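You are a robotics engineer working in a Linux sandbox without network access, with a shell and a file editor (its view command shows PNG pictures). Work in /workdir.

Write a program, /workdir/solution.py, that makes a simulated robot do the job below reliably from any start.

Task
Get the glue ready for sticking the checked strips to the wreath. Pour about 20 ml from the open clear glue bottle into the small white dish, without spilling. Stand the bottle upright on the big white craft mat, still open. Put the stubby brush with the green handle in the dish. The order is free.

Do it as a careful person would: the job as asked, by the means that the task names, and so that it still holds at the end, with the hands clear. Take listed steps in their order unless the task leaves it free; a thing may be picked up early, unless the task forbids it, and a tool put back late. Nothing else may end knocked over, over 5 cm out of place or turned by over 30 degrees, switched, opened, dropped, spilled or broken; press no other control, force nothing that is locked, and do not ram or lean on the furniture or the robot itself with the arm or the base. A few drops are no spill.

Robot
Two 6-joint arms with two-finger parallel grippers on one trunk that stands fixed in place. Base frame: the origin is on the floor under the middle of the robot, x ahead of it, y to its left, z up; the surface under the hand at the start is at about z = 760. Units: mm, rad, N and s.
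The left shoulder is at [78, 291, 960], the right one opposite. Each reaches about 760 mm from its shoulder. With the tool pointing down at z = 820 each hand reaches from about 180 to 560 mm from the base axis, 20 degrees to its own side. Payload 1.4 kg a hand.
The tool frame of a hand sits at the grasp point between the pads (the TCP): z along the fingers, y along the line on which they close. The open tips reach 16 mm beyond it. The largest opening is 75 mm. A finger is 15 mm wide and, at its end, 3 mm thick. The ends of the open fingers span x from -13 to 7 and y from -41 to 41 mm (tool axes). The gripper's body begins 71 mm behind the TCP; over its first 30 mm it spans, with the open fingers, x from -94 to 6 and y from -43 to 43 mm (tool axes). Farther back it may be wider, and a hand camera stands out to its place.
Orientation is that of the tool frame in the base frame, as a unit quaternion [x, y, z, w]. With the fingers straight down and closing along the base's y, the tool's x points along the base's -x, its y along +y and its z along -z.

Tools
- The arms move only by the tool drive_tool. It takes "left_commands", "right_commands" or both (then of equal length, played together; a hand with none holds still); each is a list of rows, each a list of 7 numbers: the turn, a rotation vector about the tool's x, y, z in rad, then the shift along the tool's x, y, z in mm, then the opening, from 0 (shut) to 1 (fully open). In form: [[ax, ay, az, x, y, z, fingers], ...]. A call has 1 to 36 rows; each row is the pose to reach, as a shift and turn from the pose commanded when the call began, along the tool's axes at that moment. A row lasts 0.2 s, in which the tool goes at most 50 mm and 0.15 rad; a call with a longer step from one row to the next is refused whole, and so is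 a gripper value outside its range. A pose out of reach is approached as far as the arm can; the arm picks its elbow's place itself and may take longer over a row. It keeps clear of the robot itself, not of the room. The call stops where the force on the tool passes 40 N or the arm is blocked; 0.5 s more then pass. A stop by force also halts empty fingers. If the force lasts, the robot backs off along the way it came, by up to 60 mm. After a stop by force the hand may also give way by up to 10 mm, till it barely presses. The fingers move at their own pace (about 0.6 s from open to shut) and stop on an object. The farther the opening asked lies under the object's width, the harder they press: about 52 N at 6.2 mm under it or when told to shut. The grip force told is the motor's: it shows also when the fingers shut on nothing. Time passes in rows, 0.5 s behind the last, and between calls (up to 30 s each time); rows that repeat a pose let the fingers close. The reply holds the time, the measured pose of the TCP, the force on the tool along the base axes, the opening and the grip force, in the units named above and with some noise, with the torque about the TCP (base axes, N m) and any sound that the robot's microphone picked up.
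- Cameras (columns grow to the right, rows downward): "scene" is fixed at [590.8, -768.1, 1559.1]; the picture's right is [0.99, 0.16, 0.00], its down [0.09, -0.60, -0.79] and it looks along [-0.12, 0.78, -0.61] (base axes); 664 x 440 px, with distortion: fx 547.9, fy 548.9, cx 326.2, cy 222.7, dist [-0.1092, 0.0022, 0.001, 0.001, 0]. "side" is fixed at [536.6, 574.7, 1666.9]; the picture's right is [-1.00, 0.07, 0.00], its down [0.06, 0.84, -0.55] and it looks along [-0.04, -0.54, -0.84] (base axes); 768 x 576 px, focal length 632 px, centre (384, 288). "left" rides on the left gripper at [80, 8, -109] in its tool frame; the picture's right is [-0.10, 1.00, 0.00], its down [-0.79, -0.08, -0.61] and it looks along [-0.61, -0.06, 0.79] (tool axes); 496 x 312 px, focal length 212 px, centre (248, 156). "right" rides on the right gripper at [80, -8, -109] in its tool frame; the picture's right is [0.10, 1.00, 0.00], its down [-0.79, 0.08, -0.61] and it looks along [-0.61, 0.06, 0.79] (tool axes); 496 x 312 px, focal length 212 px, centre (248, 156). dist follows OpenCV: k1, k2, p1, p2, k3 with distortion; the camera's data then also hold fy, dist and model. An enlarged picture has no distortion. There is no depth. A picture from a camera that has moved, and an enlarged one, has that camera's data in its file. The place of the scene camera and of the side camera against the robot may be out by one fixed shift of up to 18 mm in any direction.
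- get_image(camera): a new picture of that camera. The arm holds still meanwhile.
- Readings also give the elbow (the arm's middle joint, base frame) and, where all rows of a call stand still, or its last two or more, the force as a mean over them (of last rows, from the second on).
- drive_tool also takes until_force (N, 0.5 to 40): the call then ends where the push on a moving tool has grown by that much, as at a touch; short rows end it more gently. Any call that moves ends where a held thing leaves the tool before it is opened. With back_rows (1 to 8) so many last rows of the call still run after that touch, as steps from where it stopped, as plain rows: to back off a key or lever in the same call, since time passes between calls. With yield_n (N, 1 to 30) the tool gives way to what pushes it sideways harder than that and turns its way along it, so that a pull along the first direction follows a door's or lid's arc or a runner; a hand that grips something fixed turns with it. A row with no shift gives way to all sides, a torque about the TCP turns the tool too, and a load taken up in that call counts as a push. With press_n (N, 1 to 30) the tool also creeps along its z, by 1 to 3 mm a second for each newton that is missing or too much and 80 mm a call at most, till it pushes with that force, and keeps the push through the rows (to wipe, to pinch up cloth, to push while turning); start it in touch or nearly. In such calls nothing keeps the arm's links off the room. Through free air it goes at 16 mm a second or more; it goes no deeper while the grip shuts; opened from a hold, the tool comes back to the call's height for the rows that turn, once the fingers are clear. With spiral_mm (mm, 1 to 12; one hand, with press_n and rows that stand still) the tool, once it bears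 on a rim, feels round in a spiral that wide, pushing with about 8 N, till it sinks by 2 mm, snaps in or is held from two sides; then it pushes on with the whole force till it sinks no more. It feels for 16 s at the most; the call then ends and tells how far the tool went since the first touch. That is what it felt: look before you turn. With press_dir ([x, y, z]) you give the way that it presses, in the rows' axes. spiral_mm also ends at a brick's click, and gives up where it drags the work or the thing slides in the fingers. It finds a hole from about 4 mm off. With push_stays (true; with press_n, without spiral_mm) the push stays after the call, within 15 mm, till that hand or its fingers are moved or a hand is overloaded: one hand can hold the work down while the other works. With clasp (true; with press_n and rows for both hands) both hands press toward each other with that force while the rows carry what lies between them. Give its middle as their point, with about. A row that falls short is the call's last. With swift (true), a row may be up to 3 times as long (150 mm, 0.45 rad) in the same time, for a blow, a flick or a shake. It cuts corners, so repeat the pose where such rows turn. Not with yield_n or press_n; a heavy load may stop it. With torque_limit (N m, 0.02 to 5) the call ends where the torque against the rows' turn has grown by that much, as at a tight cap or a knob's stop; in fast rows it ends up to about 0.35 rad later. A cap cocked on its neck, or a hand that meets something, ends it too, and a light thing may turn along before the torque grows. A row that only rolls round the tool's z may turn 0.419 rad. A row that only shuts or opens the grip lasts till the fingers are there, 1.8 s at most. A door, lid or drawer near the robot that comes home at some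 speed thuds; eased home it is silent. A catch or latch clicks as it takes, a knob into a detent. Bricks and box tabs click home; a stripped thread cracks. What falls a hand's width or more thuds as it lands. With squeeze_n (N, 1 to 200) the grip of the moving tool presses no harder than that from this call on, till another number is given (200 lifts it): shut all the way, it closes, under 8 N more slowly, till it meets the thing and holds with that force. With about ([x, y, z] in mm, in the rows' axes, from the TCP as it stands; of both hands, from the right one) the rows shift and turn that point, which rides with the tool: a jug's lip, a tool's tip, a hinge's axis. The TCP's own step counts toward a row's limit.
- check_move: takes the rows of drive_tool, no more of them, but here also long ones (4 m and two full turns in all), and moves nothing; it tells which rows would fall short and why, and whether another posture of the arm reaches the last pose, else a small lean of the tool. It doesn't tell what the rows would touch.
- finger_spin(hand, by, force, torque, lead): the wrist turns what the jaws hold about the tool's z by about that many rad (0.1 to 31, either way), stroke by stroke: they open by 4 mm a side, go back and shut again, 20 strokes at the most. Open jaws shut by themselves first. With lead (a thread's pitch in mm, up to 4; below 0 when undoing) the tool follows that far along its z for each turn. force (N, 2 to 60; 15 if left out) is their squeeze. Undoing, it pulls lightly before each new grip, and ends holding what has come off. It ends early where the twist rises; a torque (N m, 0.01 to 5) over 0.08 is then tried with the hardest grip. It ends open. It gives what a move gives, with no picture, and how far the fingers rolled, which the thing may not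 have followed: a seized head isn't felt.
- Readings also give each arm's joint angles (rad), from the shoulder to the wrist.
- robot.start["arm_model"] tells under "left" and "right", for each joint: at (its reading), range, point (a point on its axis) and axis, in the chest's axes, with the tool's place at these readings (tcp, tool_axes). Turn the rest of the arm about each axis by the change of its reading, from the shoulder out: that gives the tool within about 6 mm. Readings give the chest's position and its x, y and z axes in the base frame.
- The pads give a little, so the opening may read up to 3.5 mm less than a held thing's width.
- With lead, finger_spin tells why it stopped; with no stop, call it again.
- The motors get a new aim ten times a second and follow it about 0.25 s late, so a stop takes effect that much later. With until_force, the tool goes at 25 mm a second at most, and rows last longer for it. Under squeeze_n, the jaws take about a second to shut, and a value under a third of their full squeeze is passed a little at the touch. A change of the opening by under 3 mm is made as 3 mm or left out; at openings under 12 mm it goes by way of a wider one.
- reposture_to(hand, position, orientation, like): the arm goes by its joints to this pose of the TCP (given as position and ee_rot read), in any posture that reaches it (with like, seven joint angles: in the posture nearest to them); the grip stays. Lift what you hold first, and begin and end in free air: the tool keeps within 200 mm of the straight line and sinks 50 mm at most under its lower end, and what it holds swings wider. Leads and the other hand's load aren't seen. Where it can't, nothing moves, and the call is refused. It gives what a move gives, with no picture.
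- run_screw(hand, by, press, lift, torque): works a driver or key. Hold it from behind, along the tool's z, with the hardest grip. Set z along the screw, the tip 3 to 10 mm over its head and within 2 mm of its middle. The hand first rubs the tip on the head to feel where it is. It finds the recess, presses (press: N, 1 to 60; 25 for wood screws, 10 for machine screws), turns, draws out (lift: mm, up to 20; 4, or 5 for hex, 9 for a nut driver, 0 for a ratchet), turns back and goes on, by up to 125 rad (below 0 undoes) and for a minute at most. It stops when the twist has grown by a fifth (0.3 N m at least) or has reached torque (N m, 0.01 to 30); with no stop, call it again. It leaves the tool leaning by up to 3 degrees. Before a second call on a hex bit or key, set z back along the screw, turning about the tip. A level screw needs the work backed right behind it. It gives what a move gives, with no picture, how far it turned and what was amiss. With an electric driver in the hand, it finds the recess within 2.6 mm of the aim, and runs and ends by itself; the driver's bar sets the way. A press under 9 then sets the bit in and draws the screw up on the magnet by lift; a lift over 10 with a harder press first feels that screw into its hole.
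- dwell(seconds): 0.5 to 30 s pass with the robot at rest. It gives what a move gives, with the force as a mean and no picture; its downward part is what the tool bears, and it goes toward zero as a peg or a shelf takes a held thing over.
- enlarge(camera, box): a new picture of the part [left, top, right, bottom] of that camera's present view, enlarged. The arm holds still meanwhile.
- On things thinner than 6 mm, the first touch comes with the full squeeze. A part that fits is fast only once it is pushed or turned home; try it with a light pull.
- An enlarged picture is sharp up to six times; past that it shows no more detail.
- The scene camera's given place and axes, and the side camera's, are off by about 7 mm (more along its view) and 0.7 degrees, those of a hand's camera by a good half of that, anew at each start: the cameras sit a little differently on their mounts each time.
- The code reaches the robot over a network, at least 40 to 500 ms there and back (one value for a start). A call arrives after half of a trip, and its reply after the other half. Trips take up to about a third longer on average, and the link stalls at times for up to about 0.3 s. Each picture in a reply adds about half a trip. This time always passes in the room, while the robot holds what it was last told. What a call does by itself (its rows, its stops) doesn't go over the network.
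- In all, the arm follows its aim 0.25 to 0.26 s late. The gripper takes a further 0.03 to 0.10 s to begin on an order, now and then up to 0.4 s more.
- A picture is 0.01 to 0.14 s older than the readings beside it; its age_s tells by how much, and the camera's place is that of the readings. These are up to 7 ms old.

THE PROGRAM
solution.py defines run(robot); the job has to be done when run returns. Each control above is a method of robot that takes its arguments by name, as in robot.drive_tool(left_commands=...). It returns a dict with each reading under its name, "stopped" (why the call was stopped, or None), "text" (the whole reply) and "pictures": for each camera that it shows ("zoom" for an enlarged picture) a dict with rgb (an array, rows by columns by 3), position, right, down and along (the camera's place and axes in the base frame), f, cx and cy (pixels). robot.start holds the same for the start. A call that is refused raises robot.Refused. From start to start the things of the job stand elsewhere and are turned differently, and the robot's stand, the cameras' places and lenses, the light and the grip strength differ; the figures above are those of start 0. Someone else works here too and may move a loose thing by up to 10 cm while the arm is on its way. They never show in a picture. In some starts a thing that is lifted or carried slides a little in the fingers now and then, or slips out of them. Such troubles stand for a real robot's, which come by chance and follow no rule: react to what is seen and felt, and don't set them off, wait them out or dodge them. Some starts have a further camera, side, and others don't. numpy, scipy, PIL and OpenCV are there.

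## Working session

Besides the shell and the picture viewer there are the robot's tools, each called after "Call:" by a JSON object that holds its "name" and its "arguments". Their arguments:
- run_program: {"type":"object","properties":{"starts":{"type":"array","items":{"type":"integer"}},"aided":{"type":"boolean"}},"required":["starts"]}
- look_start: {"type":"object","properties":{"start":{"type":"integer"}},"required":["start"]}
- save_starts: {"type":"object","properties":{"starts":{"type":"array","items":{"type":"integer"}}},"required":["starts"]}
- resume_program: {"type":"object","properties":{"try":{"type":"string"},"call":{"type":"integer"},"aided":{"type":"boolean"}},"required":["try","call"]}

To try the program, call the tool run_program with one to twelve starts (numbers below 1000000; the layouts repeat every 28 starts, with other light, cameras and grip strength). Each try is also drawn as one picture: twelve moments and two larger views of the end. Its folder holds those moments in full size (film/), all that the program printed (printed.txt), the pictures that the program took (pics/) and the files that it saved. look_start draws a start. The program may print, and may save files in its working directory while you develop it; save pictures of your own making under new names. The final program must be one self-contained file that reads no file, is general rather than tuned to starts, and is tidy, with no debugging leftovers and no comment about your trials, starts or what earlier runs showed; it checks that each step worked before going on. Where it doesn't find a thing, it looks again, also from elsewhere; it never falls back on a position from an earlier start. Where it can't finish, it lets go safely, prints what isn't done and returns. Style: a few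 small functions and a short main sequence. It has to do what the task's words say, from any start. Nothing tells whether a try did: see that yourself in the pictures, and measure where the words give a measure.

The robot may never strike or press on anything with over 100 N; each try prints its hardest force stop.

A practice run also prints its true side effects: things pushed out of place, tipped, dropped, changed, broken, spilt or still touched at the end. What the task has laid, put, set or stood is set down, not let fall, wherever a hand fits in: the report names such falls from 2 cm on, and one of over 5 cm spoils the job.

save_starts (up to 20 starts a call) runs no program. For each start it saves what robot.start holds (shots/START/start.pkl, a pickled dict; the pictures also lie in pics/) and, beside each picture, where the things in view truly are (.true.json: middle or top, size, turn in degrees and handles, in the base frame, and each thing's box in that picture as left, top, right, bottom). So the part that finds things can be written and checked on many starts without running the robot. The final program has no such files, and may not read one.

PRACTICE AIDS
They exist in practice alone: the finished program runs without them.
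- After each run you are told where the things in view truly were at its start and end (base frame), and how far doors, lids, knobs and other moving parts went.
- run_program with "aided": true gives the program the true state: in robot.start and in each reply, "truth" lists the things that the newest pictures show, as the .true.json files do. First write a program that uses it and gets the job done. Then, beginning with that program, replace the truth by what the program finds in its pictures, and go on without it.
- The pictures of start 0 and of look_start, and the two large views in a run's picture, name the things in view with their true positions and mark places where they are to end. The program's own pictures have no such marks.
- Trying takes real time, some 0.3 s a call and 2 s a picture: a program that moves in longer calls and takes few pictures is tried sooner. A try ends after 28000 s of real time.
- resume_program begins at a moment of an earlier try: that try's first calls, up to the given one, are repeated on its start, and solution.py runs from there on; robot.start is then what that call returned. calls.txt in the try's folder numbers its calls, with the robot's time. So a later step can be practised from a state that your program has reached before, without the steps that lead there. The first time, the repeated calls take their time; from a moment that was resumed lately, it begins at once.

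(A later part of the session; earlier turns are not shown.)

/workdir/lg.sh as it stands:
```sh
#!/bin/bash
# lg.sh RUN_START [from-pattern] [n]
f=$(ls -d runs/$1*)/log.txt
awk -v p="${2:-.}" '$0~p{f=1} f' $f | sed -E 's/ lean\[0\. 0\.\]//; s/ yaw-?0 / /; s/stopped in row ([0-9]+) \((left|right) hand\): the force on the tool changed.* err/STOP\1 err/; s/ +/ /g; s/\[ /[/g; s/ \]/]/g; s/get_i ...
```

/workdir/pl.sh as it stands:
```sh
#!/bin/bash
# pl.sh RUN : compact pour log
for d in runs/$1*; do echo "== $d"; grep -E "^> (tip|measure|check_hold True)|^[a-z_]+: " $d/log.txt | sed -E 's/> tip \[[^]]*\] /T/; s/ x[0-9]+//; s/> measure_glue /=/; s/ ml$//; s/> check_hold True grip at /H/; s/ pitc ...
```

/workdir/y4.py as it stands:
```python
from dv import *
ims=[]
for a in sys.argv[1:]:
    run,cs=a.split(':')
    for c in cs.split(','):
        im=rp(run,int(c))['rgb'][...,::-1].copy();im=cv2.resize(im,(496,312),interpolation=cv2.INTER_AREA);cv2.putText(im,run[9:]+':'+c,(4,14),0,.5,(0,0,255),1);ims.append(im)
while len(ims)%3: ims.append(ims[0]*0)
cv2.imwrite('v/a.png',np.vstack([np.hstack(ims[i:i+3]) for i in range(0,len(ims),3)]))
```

Call:
{"name": "run_program", "arguments": {"starts": [14,18,27,4,19,22], "aided": true}}

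```text
start 14: the program ran to its end; ended at 458 s after 179 calls; force stops 0; side effects: stencil brush tipped; picture: runs/018_start14/film.png
truly, at the start (base frame, mm): tacky glue bottle middle [456.0, -138.0, 818.0], turned -109.0 degrees; glue dish middle [351.0, 66.0, 775.0], turned -166.0 degrees; craft mat middle [783.0, 102.0, 761.0], turned -90.0 degrees; stubby brush middle [393.0, -52.0, 767.0], turned 125.0 degrees; spring clamp middle [493.0, 255.0, 765.0], turned -75.0 degrees; fifth clamp jaw middle [505.0, 262.0, 765.0], turned to -0.0 degrees (shut 0.0, open 34.0); glue bottle cap middle [350.0, -230.0, 779.0], turned -90.0 degrees; spring clamp middle [513.0, 320.0, 765.0], turned -24.0 degrees; fourth clamp jaw middle [515.0, 333.0, 765.0], turned to -0.0 degrees (shut 0.0, open 34.0); spring clamp middle [506.0, 373.0, 765.0], turned 22.0 degrees; third clamp jaw middle [498.0, 384.0, 765.0], turned to -0.0 degrees (shut 0.0, open 34.0); sponge middle [510.0, -675.0, 776.0]; glue stick middle [573.0, -298.0, 774.0], slid to 0.0 (shut 0.0, open 60.0); spring clamp middle [512.0, 429.0, 765.0], turned -12.0 degrees; glue gun switch middle [624.0, -377.0, 789.0], slid to -0.0 (shut 0.0, open 6.0); second clamp jaw middle [512.0, 443.0, 765.0], turned to -0.0 degrees (shut 0.0, open 34.0)
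truly, at the end (base frame, mm): tacky glue bottle middle [685.0, -86.0, 820.0], turned -105.0 degrees; glue dish middle [351.0, 66.0, 775.0], turned -166.0 degrees; craft mat middle [783.0, 102.0, 761.0], turned -90.0 degrees; stubby brush middle [358.0, 60.0, 785.0], turned 142.0 degrees
truly, parts that move: fifth clamp jaw turns from 0 (shut) to 34 (open) degrees: -0 at the start, -0 to -0 on the way, -0 at the end; fourth clamp jaw turns from 0 (shut) to 34 (open) degrees: -0 at the start, -0 to -0 on the way, -0 at the end; third clamp jaw turns from 0 (shut) to 34 (open) degrees: -0 at the start, -0 to -0 on the way, -0 at the end; glue stick slides from 0 (shut) to 60 (open) mm: 0 at the start, 0 to 0 on the way, 0 at the end; glue gun switch slides from 0 (shut) to 6 (open) mm: -0 at the start, -0 to -0 on the way, -0 at the end; second clamp jaw turns from 0 (shut) to 34 (open) degrees: -0 at the start, -0 to -0 on the way, -0 at the end; glue gun trigger turns from 0 (shut) to 17 (open) degrees: -0 at the start, -0 to -0 on the way, -0 at the end; first clamp jaw turns from 0 (shut) to 34 (open) degrees: -0 at the start, -0 to -0 on the way, -0 at the end
stand_bottle: no place for the bottle is within reach
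stand_bottle: the bottle left the fingers
put_brush: the brush left the fingers
The dish holds about 19.7 ml of glue.

start 18: the program ran to its end; ended at 371 s after 138 calls; force stops 0; side effects: none; picture: runs/018_start18/film.png
truly, at the start (base frame, mm): tacky glue bottle middle [149.0, -473.0, 818.0], turned 161.0 degrees; glue dish middle [348.0, -180.0, 775.0], turned 140.0 degrees; craft mat middle [591.0, -517.0, 761.0], turned -135.0 degrees; stubby brush middle [221.0, -410.0, 767.0], turned -160.0 degrees; glue bottle cap middle [50.0, -445.0, 779.0], turned -135.0 degrees; spring clamp middle [494.0, -204.0, 765.0], turned -120.0 degrees; fifth clamp jaw middle [507.0, -208.0, 765.0], turned to -0.0 degrees (shut 0.0, open 34.0); spring clamp middle [554.0, -172.0, 765.0], turned -69.0 degrees; fourth clamp jaw middle [565.0, -164.0, 765.0], turned to -0.0 degrees (shut 0.0, open 34.0); glue stick middle [159.0, -652.0, 774.0], slid to 0.0 (shut 0.0, open 60.0); clear ruler middle [337.0, -686.0, 763.0], turned -130.0 degrees; spring clamp middle [587.0, -129.0, 765.0], turned -23.0 degrees; near fabric edge middle [635.0, -433.0, 771.0], its own corners [[631.0, -415.0, 764.0], [461.0, -516.0, 763.0], [485.0, -548.0, 765.0], [646.0, -443.0, 772.0]], 67% lying open; third clamp jaw middle [588.0, -115.0, 765.0], turned to -0.0 degrees (shut 0.0, open 34.0); thread tangle middle [565.0, -571.0, 764.0]
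truly, at the end (base frame, mm): tacky glue bottle middle [361.0, -572.0, 820.0], turned 152.0 degrees; glue dish middle [346.0, -183.0, 775.0], turned 138.0 degrees; craft mat middle [592.0, -519.0, 761.0], turned -135.0 degrees; stubby brush middle [352.0, -177.0, 785.0], turned -126.0 degrees; glue bottle cap middle [50.0, -445.0, 779.0], turned -135.0 degrees; glue stick middle [159.0, -652.0, 774.0], slid to 0.0 (shut 0.0, open 60.0); glue gun switch middle [140.0, -743.0, 789.0], slid to -0.0 (shut 0.0, open 6.0); glue gun middle [215.0, -756.0, 774.0], turned -39.0 degrees; glue gun trigger middle [205.0, -737.0, 774.0], turned to -0.0 degrees (shut 0.0, open 17.0); sponge middle [-152.0, -873.0, 776.0]; clear ruler middle [338.0, -689.0, 763.0], turned -129.0 degrees
truly, parts that move: fifth clamp jaw turns from 0 (shut) to 34 (open) degrees: -0 at the start, -0 to -0 on the way, -0 at the end; fourth clamp jaw turns from 0 (shut) to 34 (open) degrees: -0 at the start, -0 to -0 on the way, -0 at the end; glue stick slides from 0 (shut) to 60 (open) mm: 0 at the start, 0 to 0 on the way, 0 at the end; third clamp jaw turns from 0 (shut) to 34 (open) degrees: -0 at the start, -0 to -0 on the way, -0 at the end; glue gun switch slides from 0 (shut) to 6 (open) mm: -0 at the start, -0 to -0 on the way, -0 at the end; glue gun trigger turns from 0 (shut) to 17 (open) degrees: -0 at the start, -0 to -0 on the way, -0 at the end; second clamp jaw turns from 0 (shut) to 34 (open) degrees: -0 at the start, -0 to -0 on the way, -0 at the end; first clamp jaw turns from 0 (shut) to 34 (open) degrees: -0 at the start, -0 to -0 on the way, -0 at the end
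The dish holds about 22.2 ml of glue.

start 27: the program ran to its end; ended at 235 s after 92 calls; force stops 0; side effects: none; picture: runs/018_start27/film.png
truly, at the start (base frame, mm): tacky glue bottle middle [377.0, 274.0, 818.0], turned -55.0 degrees; glue dish middle [240.0, 203.0, 775.0], turned 72.0 degrees; craft mat middle [517.0, 520.0, 761.0], turned -45.0 degrees; stubby brush middle [353.0, 21.0, 767.0], turned -144.0 degrees; spring clamp middle [204.0, 423.0, 765.0], turned -30.0 degrees; fifth clamp jaw middle [208.0, 436.0, 765.0], turned to -0.0 degrees (shut 0.0, open 34.0); glue bottle cap middle [445.0, -21.0, 779.0], turned -45.0 degrees; spring clamp middle [172.0, 483.0, 765.0], turned 21.0 degrees; fourth clamp jaw middle [164.0, 494.0, 765.0], turned to -0.0 degrees (shut 0.0, open 34.0); near fabric edge middle [433.0, 564.0, 771.0], its own corners [[415.0, 560.0, 764.0], [516.0, 390.0, 763.0], [548.0, 414.0, 765.0], [443.0, 575.0, 772.0]], 67% lying open; spring clamp middle [129.0, 516.0, 765.0], turned 67.0 degrees; third clamp jaw middle [116.0, 518.0, 765.0], turned to -0.0 degrees (shut 0.0, open 34.0); check fabric middle [482.0, 581.0, 774.0], its own corners [[443.0, 575.0, 772.0], [549.0, 415.0, 767.0], [591.0, 414.0, 771.0], [497.0, 590.0, 779.0]], 48% lying open; thread tangle middle [571.0, 494.0, 764.0]; far fabric edge middle [524.0, 584.0, 773.0], its own corners [[498.0, 590.0, 780.0], [593.0, 415.0, 772.0], [618.0, 432.0, 766.0], [533.0, 593.0, 763.0]], 47% lying open; spring clamp middle [94.0, 559.0, 765.0], turned 33.0 degrees
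truly, at the end (base frame, mm): tacky glue bottle middle [295.0, 577.0, 820.0], turned 102.0 degrees; glue dish middle [240.0, 203.0, 775.0], turned 72.0 degrees; craft mat middle [517.0, 521.0, 761.0], turned -45.0 degrees; stubby brush middle [232.0, 196.0, 785.0], turned 28.0 degrees; first clamp jaw middle [45.0, 597.0, 765.0], turned to -0.0 degrees (shut 0.0, open 34.0); spring clamp middle [57.0, 593.0, 765.0], turned 55.0 degrees; second clamp jaw middle [84.0, 569.0, 765.0], turned to -0.0 degrees (shut 0.0, open 34.0); spring clamp middle [94.0, 559.0, 765.0], turned 33.0 degrees; third clamp jaw middle [116.0, 518.0, 765.0], turned to -0.0 degrees (shut 0.0, open 34.0); spring clamp middle [129.0, 516.0, 765.0], turned 67.0 degrees; fourth clamp jaw middle [164.0, 494.0, 765.0], turned to -0.0 degrees (shut 0.0, open 34.0); wire wreath ring middle [0.0, 750.0, 767.0], turned -33.0 degrees; spring clamp middle [172.0, 483.0, 765.0], turned 21.0 degrees; spring clamp middle [204.0, 423.0, 765.0], turned -30.0 degrees; fifth clamp jaw middle [208.0, 436.0, 765.0], turned to -0.0 degrees (shut 0.0, open 34.0)
truly, parts that move: fifth clamp jaw turns from 0 (shut) to 34 (open) degrees: -0 at the start, -0 to -0 on the way, -0 at the end; fourth clamp jaw turns from 0 (shut) to 34 (open) degrees: -0 at the start, -0 to -0 on the way, -0 at the end; third clamp jaw turns from 0 (shut) to 34 (open) degrees: -0 at the start, -0 to -0 on the way, -0 at the end; first clamp jaw turns from 0 (shut) to 34 (open) degrees: -0 at the start, -0 to -0 on the way, -0 at the end; second clamp jaw turns from 0 (shut) to 34 (open) degrees: -0 at the start, -0 to -0 on the way, -0 at the end; glue stick slides from 0 (shut) to 60 (open) mm: 0 at the start, 0 to 0 on the way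, 0 at the end; glue gun trigger turns from 0 (shut) to 17 (open) degrees: -0 at the start, -0 to -0 on the way, -0 at the end
The dish holds about 19.7 ml of glue.

start 4: the program ran to its end; ended at 288 s after 109 calls; force stops 0; side effects: none; picture: runs/018_start4/film.png
truly, at the start (base frame, mm): tacky glue bottle middle [358.0, -217.0, 818.0], turned -30.0 degrees; glue dish middle [425.0, 6.0, 775.0], turned 156.0 degrees; craft mat middle [733.0, 52.0, 761.0], turned -90.0 degrees; stubby brush middle [203.0, -148.0, 767.0], turned -94.0 degrees; glue bottle cap middle [300.0, -280.0, 779.0], turned -90.0 degrees; spring clamp middle [443.0, 205.0, 765.0], turned -75.0 degrees; glue stick middle [523.0, -348.0, 774.0], slid to 0.0 (shut 0.0, open 60.0); fifth clamp jaw middle [455.0, 212.0, 765.0], turned to -0.0 degrees (shut 0.0, open 34.0); spring clamp middle [463.0, 270.0, 765.0], turned -24.0 degrees; fourth clamp jaw middle [465.0, 283.0, 765.0], turned to -0.0 degrees (shut 0.0, open 34.0); glue gun middle [636.0, -382.0, 774.0], turned 6.0 degrees; spring clamp middle [456.0, 323.0, 765.0], turned 22.0 degrees; third clamp jaw middle [448.0, 334.0, 765.0], turned to -0.0 degrees (shut 0.0, open 34.0); glue gun trigger middle [616.0, -377.0, 774.0], turned to -0.0 degrees (shut 0.0, open 17.0); clear ruler middle [673.0, -247.0, 763.0], turned -85.0 degrees; spring clamp middle [462.0, 379.0, 765.0], turned -12.0 degrees
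truly, at the end (base frame, mm): tacky glue bottle middle [604.0, -135.0, 820.0], turned -6.0 degrees; glue dish middle [426.0, 3.0, 775.0], turned 155.0 degrees; craft mat middle [733.0, 52.0, 761.0], turned -90.0 degrees; stubby brush middle [426.0, 12.0, 785.0], turned -92.0 degrees
truly, parts that move: glue stick slides from 0 (shut) to 60 (open) mm: 0 at the start, 0 to 0 on the way, 0 at the end; fifth clamp jaw turns from 0 (shut) to 34 (open) degrees: -0 at the start, -0 to -0 on the way, -0 at the end; fourth clamp jaw turns from 0 (shut) to 34 (open) degrees: -0 at the start, -0 to -0 on the way, -0 at the end; third clamp jaw turns from 0 (shut) to 34 (open) degrees: -0 at the start, -0 to -0 on the way, -0 at the end; glue gun trigger turns from 0 (shut) to 17 (open) degrees: -0 at the start, -0 to -0 on the way, -0 at the end; second clamp jaw turns from 0 (shut) to 34 (open) degrees: -0 at the start, -0 to -0 on the way, -0 at the end; glue gun switch slides from 0 (shut) to 6 (open) mm: -0 at the start, -0 to -0 on the way, -0 at the end
put_brush: row 1 steps farther than a row can; nothing moved
The dish holds about 22.9 ml of glue.

start 19: the program ran to its end; ended at 374 s after 132 calls; force stops 0; side effects: none; picture: runs/018_start19/film.png
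truly, at the start (base frame, mm): tacky glue bottle middle [642.0, -16.0, 818.0], turned -165.0 degrees; glue dish middle [513.0, 41.0, 775.0], turned -161.0 degrees; craft mat middle [764.0, 273.0, 761.0], turned -45.0 degrees; stubby brush middle [500.0, -181.0, 767.0], turned 142.0 degrees; third clamp jaw middle [363.0, 270.0, 765.0], turned to -0.0 degrees (shut 0.0, open 34.0); spring clamp middle [377.0, 268.0, 765.0], turned 67.0 degrees; spring clamp middle [420.0, 235.0, 765.0], turned 21.0 degrees; spring clamp middle [342.0, 312.0, 765.0], turned 33.0 degrees; fourth clamp jaw middle [411.0, 246.0, 765.0], turned to -0.0 degrees (shut 0.0, open 34.0); second clamp jaw middle [331.0, 321.0, 765.0], turned to -0.0 degrees (shut 0.0, open 34.0); spring clamp middle [452.0, 175.0, 765.0], turned -30.0 degrees; spring clamp middle [305.0, 345.0, 765.0], turned 55.0 degrees; fifth clamp jaw middle [455.0, 189.0, 765.0], turned to -0.0 degrees (shut 0.0, open 34.0); first clamp jaw middle [292.0, 350.0, 765.0], turned to -0.0 degrees (shut 0.0, open 34.0); wire wreath ring middle [247.0, 502.0, 767.0], turned -33.0 degrees
truly, at the end (base frame, mm): tacky glue bottle middle [546.0, 299.0, 820.0], turned 159.0 degrees; glue dish middle [519.0, 31.0, 775.0], turned -174.0 degrees; craft mat middle [764.0, 273.0, 761.0], turned -45.0 degrees; stubby brush middle [527.0, 28.0, 785.0], turned 159.0 degrees; wire wreath ring middle [247.0, 502.0, 767.0], turned -33.0 degrees; fabric strip middle [196.0, 744.0, 762.0], its own corners [[41.0, 566.0, 762.0], [394.0, 872.0, 760.0], [371.0, 907.0, 760.0], [13.0, 595.0, 765.0]], 100% lying open; first clamp jaw middle [292.0, 350.0, 765.0], turned to -0.0 degrees (shut 0.0, open 34.0); spring clamp middle [305.0,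 345.0, 765.0], turned 55.0 degrees; stringy fabric strip middle [274.0, 715.0, 762.0], its own corners [[107.0, 550.0, 760.0], [483.0, 831.0, 763.0], [460.0, 865.0, 761.0], [77.0, 579.0, 765.0]], 100% lying open; fabric strip middle [174.0, 822.0, 762.0], its own corners [[24.0, 638.0, 762.0], [361.0, 967.0, 760.0], [333.0, 999.0, 760.0], [-5.0, 668.0, 760.0]], 100% lying open; second clamp jaw middle [331.0, 321.0, 765.0], turned to -0.0 degrees (shut 0.0, open 34.0); spring clamp middle [342.0, 312.0, 765.0], turned 33.0 degrees
truly, parts that move: third clamp jaw turns from 0 (shut) to 34 (open) degrees: -0 at the start, -0 to -0 on the way, -0 at the end; fourth clamp jaw turns from 0 (shut) to 34 (open) degrees: -0 at the start, -0 to -0 on the way, -0 at the end; second clamp jaw turns from 0 (shut) to 34 (open) degrees: -0 at the start, -0 to -0 on the way, -0 at the end; fifth clamp jaw turns from 0 (shut) to 34 (open) degrees: -0 at the start, -0 to -0 on the way, -0 at the end; first clamp jaw turns from 0 (shut) to 34 (open) degrees: -0 at the start, -0 to -0 on the way, -0 at the end; glue stick slides from 0 (shut) to 60 (open) mm: 0 at the start, 0 to 0 on the way, 0 at the end; glue gun trigger turns from 0 (shut) to 17 (open) degrees: -0 at the start, -0 to -0 on the way, -0 at the end
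pour_glue: the bottle is not where it was seen
The dish holds about 20.3 ml of glue.

start 22: the program ran to its end; ended at 674 s after 257 calls; force stops 0; side effects: none; picture: runs/018_start22/film.png
truly, at the start (base frame, mm): tacky glue bottle middle [640.0, -29.0, 818.0], turned 63.0 degrees; glue dish middle [487.0, -63.0, 775.0], turned 6.0 degrees; craft mat middle [764.0, 273.0, 761.0], turned -45.0 degrees; stubby brush middle [582.0, -189.0, 767.0], turned 87.0 degrees; third clamp jaw middle [363.0, 270.0, 765.0], turned to -0.0 degrees (shut 0.0, open 34.0); spring clamp middle [376.0, 268.0, 765.0], turned 67.0 degrees; spring clamp middle [452.0, 176.0, 765.0], turned -30.0 degrees; spring clamp middle [419.0, 235.0, 765.0], turned 21.0 degrees; fourth clamp jaw middle [411.0, 247.0, 765.0], turned to -0.0 degrees (shut 0.0, open 34.0); fifth clamp jaw middle [455.0, 189.0, 765.0], turned to -0.0 degrees (shut 0.0, open 34.0); spring clamp middle [342.0, 312.0, 765.0], turned 33.0 degrees; second clamp jaw middle [331.0, 321.0, 765.0], turned to -0.0 degrees (shut 0.0, open 34.0); spring clamp middle [305.0, 345.0, 765.0], turned 55.0 degrees; first clamp jaw middle [292.0, 350.0, 765.0], turned to -0.0 degrees (shut 0.0, open 34.0)
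truly, at the end (base frame, mm): tacky glue bottle middle [555.0, 315.0, 820.0], turned 15.0 degrees; glue dish middle [487.0, -63.0, 775.0], turned 6.0 degrees; craft mat middle [764.0, 273.0, 761.0], turned -45.0 degrees; stubby brush middle [638.0, -167.0, 767.0], turned 66.0 degrees; wire wreath ring middle [247.0, 502.0, 767.0], turned -33.0 degrees; fabric strip middle [196.0, 744.0, 762.0], its own corners [[41.0, 566.0, 762.0], [394.0, 872.0, 760.0], [371.0, 907.0, 760.0], [12.0, 595.0, 765.0]], 100% lying open; first clamp jaw middle [292.0, 350.0, 765.0], turned to -0.0 degrees (shut 0.0, open 34.0); stringy fabric strip middle [274.0, 715.0, 762.0], its own corners [[107.0, 550.0, 760.0], [482.0, 831.0, 763.0], [460.0, 866.0, 761.0], [77.0, 579.0, 765.0]], 100% lying open; spring clamp middle [305.0, 345.0, 765.0], turned 55.0 degrees; fabric strip middle [174.0, 822.0, 762.0], its own corners [[24.0, 638.0, 762.0], [360.0, 967.0, 760.0], [333.0, 999.0, 760.0], [-5.0, 668.0, 760.0]], 100% lying open; second clamp jaw middle [331.0, 321.0, 765.0], turned to -0.0 degrees (shut 0.0, open 34.0); spring clamp middle [342.0, 312.0, 765.0], turned 33.0 degrees
truly, parts that move: third clamp jaw turns from 0 (shut) to 34 (open) degrees: -0 at the start, -0 to -0 on the way, -0 at the end; fourth clamp jaw turns from 0 (shut) to 34 (open) degrees: -0 at the start, -0 to -0 on the way, -0 at the end; fifth clamp jaw turns from 0 (shut) to 34 (open) degrees: -0 at the start, -0 to -0 on the way, -0 at the end; second clamp jaw turns from 0 (shut) to 34 (open) degrees: -0 at the start, -0 to -0 on the way, -0 at the end; first clamp jaw turns from 0 (shut) to 34 (open) degrees: -0 at the start, -0 to -0 on the way, -0 at the end; glue stick slides from 0 (shut) to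 60 (open) mm: 0 at the start, 0 to 0 on the way, 0 at the end; glue gun switch slides from 0 (shut) to 6 (open) mm: -0 at the start, -0 to -0 on the way, -0 at the end; glue gun trigger turns from 0 (shut) to 17 (open) degrees: -0 at the start, -0 to -0 on the way, -0 at the end
put_brush: the fingers missed the brush
put_brush: the fingers missed the brush
put_brush: the fingers missed the brush
put_brush: the brush is not where it was seen
put_brush: the fingers missed the brush
put_brush: the fingers missed the brush
put_brush: the brush is not where it was seen
put_brush: the fingers missed the brush
Not done: put brush
The dish holds about 21.0 ml of glue.
```

```bash
cd /workdir; ./pl.sh 018 420; cat > lq.sh <<'E'
#!/bin/bash
./lg.sh "$1" "$2" 2000 | grep -v "locate \(dish\|bottle\) .* 760.\]\( yaw0\)\?$" | grep -v "^[0-9]* \(scene\|side\|left\|right\)$" | grep -v find_mat | sed -E 's/ press=\[[^]]*\]//; s/(left|right) LIMIT: row [0-9]+ \(row [0-9]+: /LIM(/; s/ mm and [0-9.]+ rad//' | head -${3:-60}
E
chmod +x lq.sh; ./lq.sh 018_start22 "bottle_is_on_mat True" 62
```

```text
== runs/018_start14
H[-1 3 70]p56=0 T76=0 H[-2 6 67]p55 T75=0 T78=0 T82=0 H[-2 5 68]p58 T82=0 T85=4 T86=5 T88=6 H[-3 4 68]p63 T87=4 T89=9=9 T90=12=12 T91=16=16 T92=19=19 stand_bottle: no place for the bottle is within reach stand_bottle: the bottle left the fingers H[-4 -4 66]p39 H[-6 -3 67]p36 put_brush: the brush left the fingers 

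== runs/018_start18
H[-3 1 73]p88 H[-2 -2 69]p52=0 T76=0 T79=0 T82=0 T85=0 T88=6 H[-0 -2 67]p53 T86=10=11 T87=11=11 T89=17=19 T89=22=21 H[0 -3 65]p55 

== runs/018_start19
H[-4 3 79]p30 H[-9 4 79]p31 pour_glue: the bottle is not where it was seen H[-7 -3 73]p54=0 T76=0 T79=0 T82=0 T84=3 T85=7 T87=13=13 T87=17=17 T88=20=20 

== runs/018_start22
H[-1 -4 67]p39 H[-3 1 68]p50 H[-7 0 73]p54=0 T76=0 T79=0 T82=0 T85=0 T87=4 T88=10=10 T89=13=13 T90=17=17 T90=21=21 put_brush: the fingers missed the brush put_brush: the fingers missed the brush put_brush: the fingers missed the brush put_brush: the brush is not where it was seen put_brush: the fingers missed the brush put_brush: the fingers missed the brush put_brush: the brush is not where it was seen put_brush: th

== runs/018_start27
H[-1 0 71]p43=0 T76=0 T79=0 H[-1 0 72]p48 T79=0 T82=3 T83=4 T85=11=11 T86=15=16 T87=19=19 

== runs/018_start4
H[2 -0 66]p48=0 T76=0 T79=0 T82=0 T85=3 T86=9=9 T87=11=10 T89=13=17 T90=22=22 put_brush: row 1 steps farther than a row can; nothing moved 

> bottle_is_on_mat True inside 94
> find_brush 0.95 [573.4 -216.4 760.] yaw86
> find_brush 0.95 [576.8 -210.7 760.] yaw86
94 t285 r 24r [566 -206 936] F [-6 -1 0] w 49.8 err [-4 7 17] 2.3d
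> find_brush 0.92 [584.7 -206.8 766.] yaw83
> offset [7.9 3.9 6.] view 1.00
> hover brush right 65 [0 -7 85 180] ease [15.6 44.4 16.7]
96 t289 r 8r [590 -204 837] F [-7 0 2] w 49.8 err [7 6 8] 2.6d
> find_brush 0.91 [586.5 -207.7 766.] yaw80
> offset [9.6 3. 6.] view 1.00
98 t291 r 3r [582 -208 804] F [-2 -1 0] w 49.8 err [-2 3 -8] 2.6d
99 t292 r 1r [580 -210 804] F [-3 -1 -2] w 49.8 err [-5 1 -8] 2.5d
100 t293 r 1r [589 -211 820] F [-6 1 -1] w 49.8 err [4 0 8] 2.6d
101 t294 r 1r [586 -212 812] F [4 1 1] w 49.8 err [1 -1 0] 2.5d
102 t297 r 17r [586 -211 796] F [1 0 -1] w 49.8 until=6 STOP7 err [0 1 48] 2.6d
103 t298 r 13r [587 -211 795] F [-2 1 -1] w 49.8 until=9 STOP4 err [1 1 47] 2.7d
104 t299 r 1r [587 -211 795] F [1 0 0] w 49.8 err [0 0 -3] 2.7d
> find_brush 0.80 [586.4 -209.8 775.5] yaw80
> offset [9.6 0.9 15.5] view 1.00
106 t302 r 1r [583 -212 791] F [8 1 -1] w 49.8 err [-2 1 -3] 2.4d
107 t304 r 1r [582 -213 792] F [-3 1 0] w 0.0 squee=25 err [-1 -1 0] 2.6d
put_brush: the fingers missed the brush
108 t306 r 1r [582 -213 792] F [-1 0 -2] w 50.1 err [0 0 0] 2.5d
109 t309 r 13r [580 -220 942] F [-6 0 -3] w 50.1 err [-2 -7 2] 2.4d
110 t315 r 24r [-10 -522 957] F [1 -2 1] w 50.1 err [2 -11 -20] 2.5d
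111 scene brush[588 -188 767]/99/0
> find_brush 0.94 [583.3 -214.6 760.] yaw99
> find_brush 0.95 [587.1 -209.6 760.] yaw99
113 t334 r 24r [594 -202 947] F [-12 -1 -2] w 50.1 err [-1 11 28] 3.1d
> find_brush 0.94 [595.4 -199.6 766.] yaw94
> offset [8.4 9.9 6.] view 1.00
> hover brush right 55 [0 -14 85 180] ease [26.2 50.8 12.2]
115 t338 r 8r [598 -199 835] F [2 -1 3] w 50.1 err [5 4 6] 3.5d
> find_brush 0.90 [596.3 -205.6 766.] yaw93
> offset [9.2 3.9 6.] view 1.00
117 t340 r 3r [594 -203 811] F [-4 0 3] w 50.1 err [0 6 -1] 3.2d
118 t341 r 1r [595 -210 811] F [-1 0 1] w 50.1 err [1 -1 -1] 3.1d
119 t344 r 17r [595 -209 784] F [-1 -1 1] w 50.1 until=6 STOP11 err [0 1 39] 3.3d
120 t346 r 12r [598 -209 785] F [-1 0 1] w 50.1 until=9 STOP6 err [3 0 46] 3.8d
121 t347 r 1r [598 -209 785] F [1 1 -1] w 50.1 err [0 0 -3] 3.8d
122 right brush[589 -188 767]/99/0
> find_brush 0.95 [601.1 -211.3 762.8] yaw96
> offset [14.1 -1.7 2.8] view 1.00
123 t349 r 2r [602 -214 790] F [2 1 -1] w 50.1 err [3 0 6] 4.1d
124 t351 r 3r [599 -216 786] F [-9 -1 0] w 50.1 err [0 -1 1] 0.6d
125 t354 r 1r [603 -216 788] F [2 0 0] w 0.0 squee=25 err [4 0 2] 1.0d
put_brush: the fingers missed the brush
126 t356 r 1r [601 -216 787] F [-2 -1 1] w 50.4 err [-2 0 -1] 0.8d
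127 t359 r 13r [597 -218 931] F [0 0 -1] w 50.4 err [-4 -1 -9] 1.2d
128 t365 r 24r [-7 -516 984] F [-1 -5 2] w 50.4 err [4 -5 7] 0.8d
129 scene brush[625 -179 767]/86/0
> find_brush 0.96 [617.5 -206.8 760.] yaw86
> find_brush 0.95 [619.6 -201.5 760.] yaw84
131 t381 r 15r [316 -599 978] F [-4 4 -3] w 50.4 err [-8 6 -3] 0.9d
132 t385 r 15r [620 -228 916] F [-14 0 -3] w 50.4 err [6 1 0] 0.7d
> find_brush 0.92 [608.2 -189.5 766.] yaw83
> offset [-11.4 12. 6.] view 1.00
> hover brush right 10 [-20 -7 55 0] ease [46.4 49.7 12.9]
134 t388 r 7r [604 -202 825] F [10 0 -1] w 50.4 err [0 -2 -1] 0.9d
> find_brush 0.83 [608.5 -204.6 766.] yaw81
> offset [-11.1 -3.1 6.] view 1.00
136 t391 r 3r [602 -210 811] F [7 1 0] w 50.4 err [-1 5 2] 0.8d
```

```bash
cd /workdir && ./lq.sh 018_start22 "^136 t" 400 | grep -E "hover|squee|STOP|brush\[|put_b|LIM" | cut -c1-130 | head -40; grep -n "get_image right" runs/018_start22/log.txt | tail -32 | cut -d: -f2 | cut -d' ' -f1 | tr '\n' ' '; python y4.py 018_start22:95,97,105,114,116,122
```

```text
139 t395 r 17r [603 -216 786] F [4 0 0] w 50.4 until=6 STOP8 err [-1 1 40] 0.5d
140 t397 r 12r [606 -217 779] F [-2 0 1] w 50.4 until=9 STOP7 err [2 0 39] 0.6d
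141 t400 r 12r [610 -216 779] F [-5 0 1] w 50.4 until=9 STOP7 err [5 1 44] 1.5d
145 t406 r 1r [608 -215 780] F [-2 0 0] w 0.0 squee=25 err [-1 0 1] 1.4d
put_brush: the fingers missed the brush
150 scene brush[639 -169 767]/71/0
> hover brush right 20 [-20 0 55 0] ease [33.8 48.6 13.3]
161 t447 r 17r [607 -198 805] F [0 0 -1] w 50.1 until=6 STOP4 err [2 1 66] 1.5d
162 t449 r 17r [608 -198 804] F [-4 1 0] w 50.1 until=9 STOP2 err [2 1 65] 1.4d
163 t450 r 17r [608 -198 805] F [-2 0 0] w 50.1 until=9 STOP2 err [2 0 66] 1.4d
164 t454 r 17r [612 -197 776] F [3 0 0] w 50.1 until=11 STOP16 err [7 2 37] 3.0d
165 t457 r 12r [611 -196 776] F [2 0 1] w 50.1 until=13 STOP10 err [5 2 44] 4.3d
167 right brush[638 -167 767]/68/0
put_brush: the brush is not where it was seen
171 scene brush[638 -167 767]/66/0
> hover brush right 60 [0 -7 55 0] ease [45.3 52.7 12.9]
179 t498 r 17r [602 -202 786] F [-1 1 0] w 50.1 until=6 STOP6 err [-2 -1 42] 1.0d
180 t501 r 12r [607 -201 779] F [0 0 0] w 50.1 until=9 STOP9 err [2 0 38] 1.4d
181 t503 r 12r [610 -200 779] F [1 1 0] w 50.1 until=9 STOP8 err [5 0 45] 2.0d
186 t511 r 1r [604 -218 776] F [5 0 -1] w 0.0 squee=25 err [-3 -5 -3] 1.9d
put_brush: the fingers missed the brush
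> hover brush right 60 [0 -7 55 0] ease [47.9 52.9 12.9]
202 t555 r 17r [609 -202 810] F [2 0 0] w 50.1 until=6 STOP4 err [1 0 63] 2.4d
203 t557 r 16r [608 -202 809] F [-5 -1 0] w 50.1 until=9 STOP3 err [0 0 62] 2.1d
204 t560 r 16r [613 -201 779] F [1 0 0] w 50.1 until=9 STOP14 err [5 0 32] 2.9d
205 t563 r 12r [615 -199 779] F [1 0 0] w 50.1 until=11 STOP9 err [7 2 45] 3.6d
211 t572 r 1r [610 -216 781] F [1 0 1] w 0.0 squee=25 err [1 -1 0] 0.8d
put_brush: the fingers missed the brush
> hover brush right 60 [0 -7 55 0] ease [48.4 53.3 12.9]
226 t611 r 17r [605 -202 797] F [-9 -1 0] w 50.4 until=6 STOP5 err [-1 0 54] 1.2d
227 t612 r 14r [606 -202 797] F [-6 0 1] w 50.4 until=9 STOP2 err [0 0 54] 1.0d
put_brush: the brush is not where it was seen
> hover brush right 60 [0 -7 55 0] ease [48.5 52.5 12.9]
242 t648 r 17r [601 -202 803] F [-5 1 0] w 50.4 until=6 STOP2 err [-3 0 61] 1.3d
243 t650 r 16r [602 -203 779] F [-2 0 0] w 50.4 until=9 STOP10 err [-2 -1 37] 1.3d
244 t652 r 12r [604 -202 780] F [7 0 -1] w 50.4 until=9 STOP5 err [0 0 46] 0.9d
248 t659 r 1r [604 -216 781] F [0 0 0] w 0.0 squee=25 err [1 -1 1] 1.1d
put_brush: the fingers missed the brush
254 enlarge side bottle[555 315 820]/15/0 dish[487 -63 775]/6/0 brush[638 -167 767]/66/0 mat[764 273 761]/-45/0
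255 enlarge scene bottle[555 315 820]/15/0 dish[487 -63 775]/6/0 brush[638 -167 767]/66/0 mat[764 273 761]/-45/0
9 11 13 18 21 28 95 97 105 114 116 122 133 135 143 154 156 167 175 177 183 195 197 207 220 222 229 237 239 246 
```

```bash
cd /workdir && python y4.py 018_start22:97,105,116,122,135,143,177,183,246; ./lq.sh 018_start22 "^175 " 18
```

```text
> find_brush 0.90 [612.7 -178.6 766.] yaw61
> offset [-13.4 9.2 6.] view 1.00
> hover brush right 60 [0 -7 55 0] ease [45.3 52.7 12.9]
176 t493 r 7r [610 -184 833] F [-6 -1 1] w 50.1 err [3 5 7] 1.3d
> find_brush 0.84 [612.5 -190.8 766.] yaw61
> offset [-13.6 -3. 6.] view 1.00
178 t496 r 3r [604 -200 809] F [2 1 3] w 50.1 err [-2 0 0] 1.4d
179 t498 r 17r [602 -202 786] F [-1 1 0] w 50.1 until=6 STOP6 err [-2 -1 42] 1.0d
180 t501 r 12r [607 -201 779] F [0 0 0] w 50.1 until=9 STOP9 err [2 0 38] 1.4d
181 t503 r 12r [610 -200 779] F [1 1 0] w 50.1 until=9 STOP8 err [5 0 45] 2.0d
182 t504 r 1r [610 -200 779] F [2 0 0] w 50.1 err [0 0 -3] 2.0d
> find_brush 0.61 [614.2 -202.7 763.1] yaw60
> offset [-11.9 -14.9 3.1] view 1.00
184 t506 r 2r [610 -206 779] F [9 2 -1] w 50.1 err [2 7 0] 2.5d
185 t507 r 1r [607 -214 779] F [7 2 -1] w 50.1 err [-1 -1 0] 2.4d
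186 t511 r 1r [604 -218 776] F [5 0 -1] w 0.0 squee=25 err [-3 -5 -3] 1.9d
put_brush: the fingers missed the brush
187 t512 r 1r [610 -221 779] F [2 1 -1] w 50.1 err [6 -2 3] 3.4d
```

View /workdir/v/a.png

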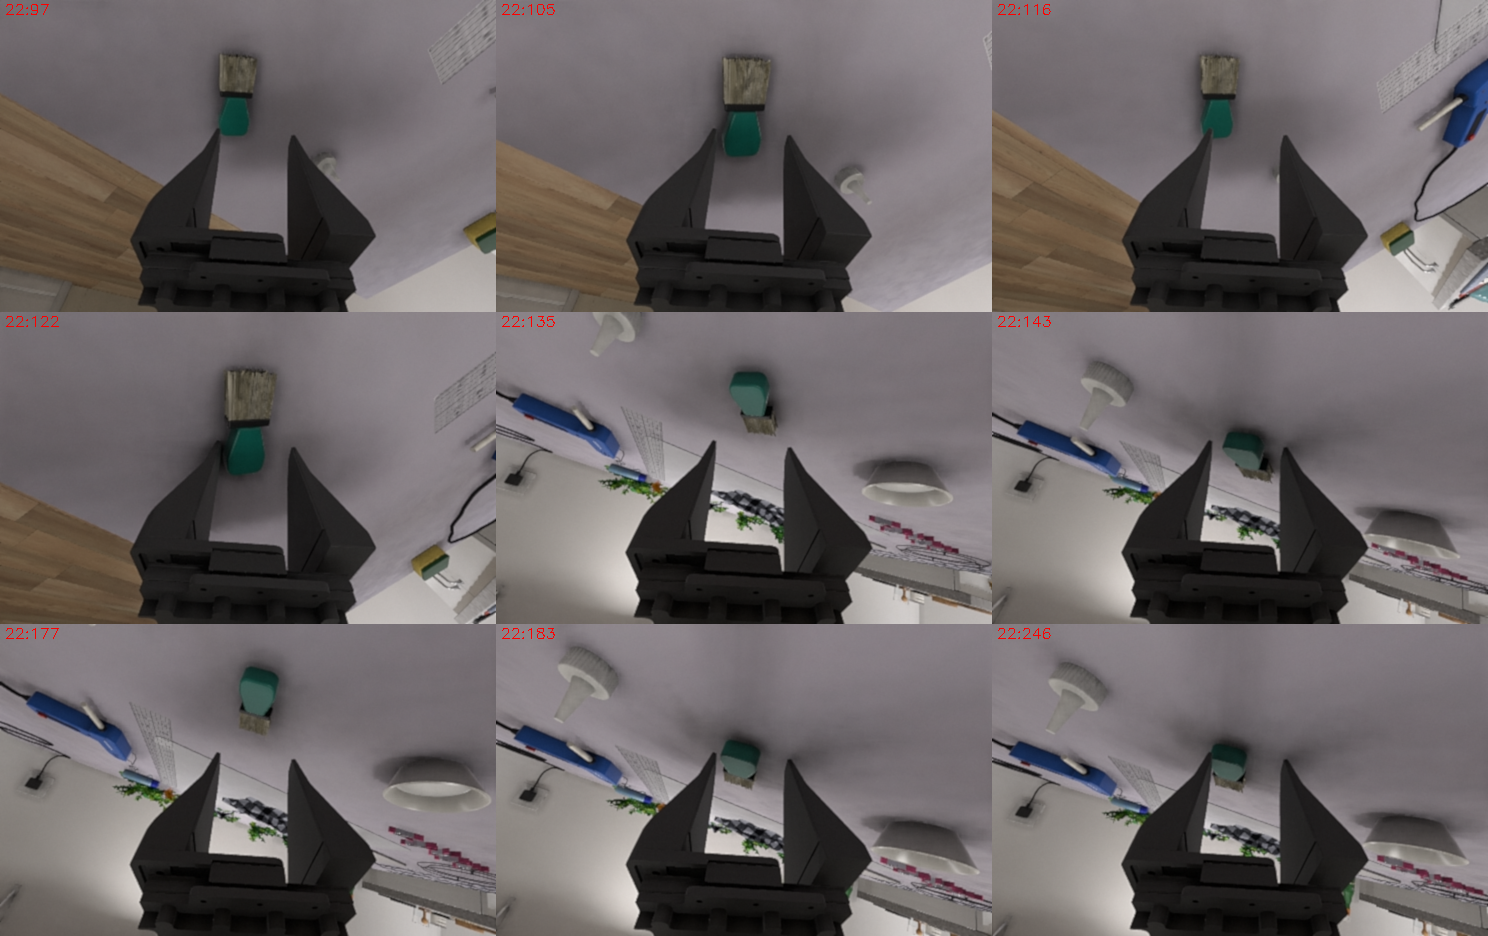

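```bash
cd /workdir && ./lq.sh 018_start4 "bottle_is_on_mat True" 400 | grep -B16 -A3 "put_brush: row" | cut -c1-150; echo; ./lq.sh 018_start14 "measure_glue 19" 90 | grep -v "gauge\|measure" | cut -c1-140 | head -75
```

```text
63 t195 r 17r [242 -137 924] F [-2 -2 1] w 0.0 err [0 -1 4] 0.7d
> find_brush 1.01 [199. -142.8 766.] yaw-94
> offset [-9.7 8.2 6.] view 1.00
> hover brush right 148 [-10. 270. 25. 90.] ease [23. 31.7 17.4 42.]
65 t199 r 6r [213 -132 842] F [1 -1 3] w 0.0 err [1 2 3] 1.3d
> find_brush 1.01 [201.6 -138.2 766.] yaw-92
> offset [-7.2 12.8 6.] view 1.00
67 t201 r 3r [202 -127 820] F [3 1 0] w 0.0 err [-1 2 0] 1.1d
68 t204 r 16r [201 -127 794] F [2 1 1] w 0.0 until=6 STOP10 err [-1 -1 34] 1.0d
69 t206 r 12r [200 -128 794] F [1 1 1] w 0.0 until=9 STOP4 err [-3 -2 45] 0.7d
70 t210 r 17r [263 -133 792] F [-6 -1 5] w 0.0 press=4 err [-16 -2 -2] 4.2d
71 t211 r 3r [274 -130 813] F [1 2 -3] w 0.0 err [11 3 -18] 3.4d
> draw_brush_out 
72 t214 r 11r [269 -134 939] F [1 0 -2] w 0.0 err [-5 -4 -1] 3.7d
73 t219 r 18r [282 -468 968] F [2 -3 2] w 0.0 err [8 1 -4] 4.3d
 err [294 42 -9] 99.5d
put_brush: row 1 steps farther than a row can; nothing moved
74 t221 r 1r [281 -468 967] F [2 -1 1] w 49.3 err [-1 0 0] 0.2d
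75 t225 r 17r [-11 -508 978] F [1 0 -1] w 49.3 err [1 2 0] 0.5d
76 scene brush[265 -156 767]/-95/0

57 dwell None bottle[369 104 836]/128/64
> locate dish 1.20 [351.8 58.1 755.7] lean[1.8 2.1] yaw-0
> offset [10.7 -4.8 -4.4] view 0.75
> locate bottle 0.89 [388.4 148.9 799.8] lean[-18. -46.5] yaw-53
> check_hold False grip at [-3.6 4.8 68.3] pitch 63.9
59 t180 r 9r [367 92 904] F [-3 -8 -2] w 43.5 err [0 1 10] 0.8d
stand_bottle: no place for the bottle is within reach
60 t181 r 2r [368 93 943] F [-2 -4 -4] w 43.5 err [0 1 -1] 0.9d
61 t185 r 17r [398 17 910] F [0 1 0] w 43.5 err [-1 1 -6] 1.8d
62 t189 r 17r [430 -52 907] F [1 0 -1] w 43.5 err [1 1 1] 1.7d
63 t193 r 16r [452 -140 895] F [6 0 -1] w 43.5 err [-1 1 1] 1.5d
64 t195 r 5r [453 -144 866] F [-4 1 2] w 43.5 err [1 -2 9] 1.0d
65 t198 r 15r [454 -142 829] F [2 0 1] w 43.5 until=6 STOP12 err [1 2 23] 0.5d
66 t199 r 12r [453 -142 829] F [-1 0 1] w 43.5 until=9 STOP5 err [0 2 45] 0.7d
67 t200 r 1r [454 -142 829] F [2 -1 0] w 74.5 err [1 0 0] 0.4d
68 t203 r 10r [454 -142 930] F [1 -1 -3] w 74.5 err [0 -1 -10] 1.0d
69 t208 r 21r [-12 -512 986] F [1 -3 2] w 74.5 err [0 -2 9] 0.4d
70 scene bottle[457 -139 818]/-100/0
> bottle_is_on_mat False inside -115
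> plan_bottle left pitch 33 camup False None
74 t232 l 18r [386 491 994] F [-5 -4 -3] w 75.0 err [-5 0 0] 0.7d
75 t236 l 17r [461 -32 982] F [1 0 1] w 75.0 err [4 -1 3] 0.6d
> locate bottle 0.83 [487.8 -163.8 764.5] lean[-7. -1.7] yaw-0
> offset [10.7 -4.8 4.] view 1.00
> hover bottle left 36 ease [15.4 66.4 34.7 41.2]
77 t240 l 8r [482 -113 916] F [1 0 3] w 75.0 err [3 -1 5] 1.5d
> locate bottle 1.07 [479.8 -156.9 773.5] lean[-7. 3.6] yaw0
> offset [2.7 8.1 12.9] view 0.75
79 t241 l 3r [467 -100 864] F [9 -6 -1] w 75.0 err [-5 -2 -16] 1.0d
> locate bottle 0.93 [474.1 -152.1 775.3] lean[-7. 0.] yaw0
> offset [-3. 8.9 14.8] view 1.00
81 t243 l 2r [465 -96 876] F [1 -2 -3] w 75.0 err [-1 2 -6] 1.4d
82 t245 l 7r [466 -150 864] F [-7 6 0] w 75.0 err [0 2 17] 0.5d
83 t246 l 2r [470 -154 853] F [2 1 3] w 75.0 err [4 -2 7] 1.1d
84 t247 l 1r [466 -152 842] F [1 0 0] w 75.0 err [-1 0 -5] 0.7d
85 t248 l 1r [465 -151 842] F [-2 2 0] w 75.0 err [-1 1 -5] 0.6d
86 t250 l 1r [468 -154 847] F [-4 2 -2] w 44.8 squee=25 err [3 -3 5] 1.1d
87 left bottle[463 -140 820]/-99/8
> locate bottle 1.10 [469.5 -154. 778.9] lean[-1.7 -0.2] yaw-90
> check_hold False grip at [0. 0. 72.] pitch 33.0
88 t253 l 9r [463 -148 887] F [-1 2 -4] w 44.8 err [-5 5 -25] 2.1d
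stand_bottle: the bottle left the fingers
90 t258 l 1r [535 -84 924] F [-4 2 -2] w 50.0 err [0 0 0] 0.0d
91 t262 l 18r [465 506 963] F [7 5 1] w 50.0 err [4 0 -5] 0.6d
92 t266 l 17r [-15 514 980] F [0 1 2] w 50.0 err [-3 3 3] 0.9d
93 scene bottle[497 -105 818]/-70/0
> bottle_is_on_mat False inside -76
> plan_bottle right pitch 42 camup False None
97 t294 r 14r [278 -505 986] F [-4 4 -2] w 74.5 err [-2 5 -1] 0.7d
98 t298 r 14r [423 -176 991] F [-2 -1 -2] w 74.5 err [-1 -4 0] 0.5d
> locate bottle 0.87 [483.8 -101.1 755.6] lean[0.7 -1.6] yaw0
> offset [-1.4 1.1 -4.4] view 1.00
> hover bottle right 7 ease [110.5 70.4 35.9 85.3]
100 t301 r 7r [461 -142 913] F [-2 -1 2] w 74.5 err [5 0 6] 0.8d
> locate bottle 0.91 [491.6 -101.4 748.8] lean[2.3 1.6] yaw-0
> offset [8.2 4.5 -6.] view 0.75
102 t303 r 4r [465 -138 865] F [0 0 3] w 74.5 err [0 0 0] 0.6d
> locate bottle 0.98 [492.1 -102. 752.6] lean[1.1 -0.6] yaw0
> offset [7.4 1.3 -6.] view 1.00
104 t305 r 1r [464 -140 864] F [4 1 0] w 74.5 err [0 1 -2] 0.7d
105 t307 r 7r [486 -104 819] F [-4 -2 0] w 74.5 err [-7 -1 -3] 0.4d
106 t307 r 1r [497 -101 825] F [-4 -2 2] w 74.5 err [3 1 3] 0.6d
107 t308 r 1r [496 -101 825] F [2 -1 2] w 74.5 err [3 2 3] 0.7d
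108 t309 r 1r [493 -103 820] F [1 0 1] w 74.5 err [-1 0 -2] 0.3d
109 t311 r 1r [492 -103 819] F [0 1 2] w 44.5 squee=25 err [0 0 -1] 0.7d
110 right bottle[491 -100 818]/-71/0
> locate bottle 1.11 [489.9 -97.9 752.7] lean[1.8 0.8] yaw53
> check_hold True grip at [-4.5 -4.1 66.7] pitch 39.8
111 t314 r 9r [486 -106 870] F [0 0 -4] w 44.5 err [-7 -3 -15] 1.7d
112 t317 r 9r [675 -91 890] F [-13 -4 -2] w 44.5 err [0 4 9] 1.1d
113 right bottle[672 -85 888]/-100/2
> locate bottle 1.08 [675.3 -87.2 822.1] lean[3.3 2.3] yaw23
> check_hold True grip at [-6.4 -3.9 67.3] pitch 36.7
114 t319 r 5r [672 -96 846] F [4 2 -1] w 44.5 err [-1 -1 -5] 1.8d
115 t321 r 18r [672 -96 843] F [0 0 -1] w 44.5 until=6 STOP4 err [0 0 67] 1.7d
```

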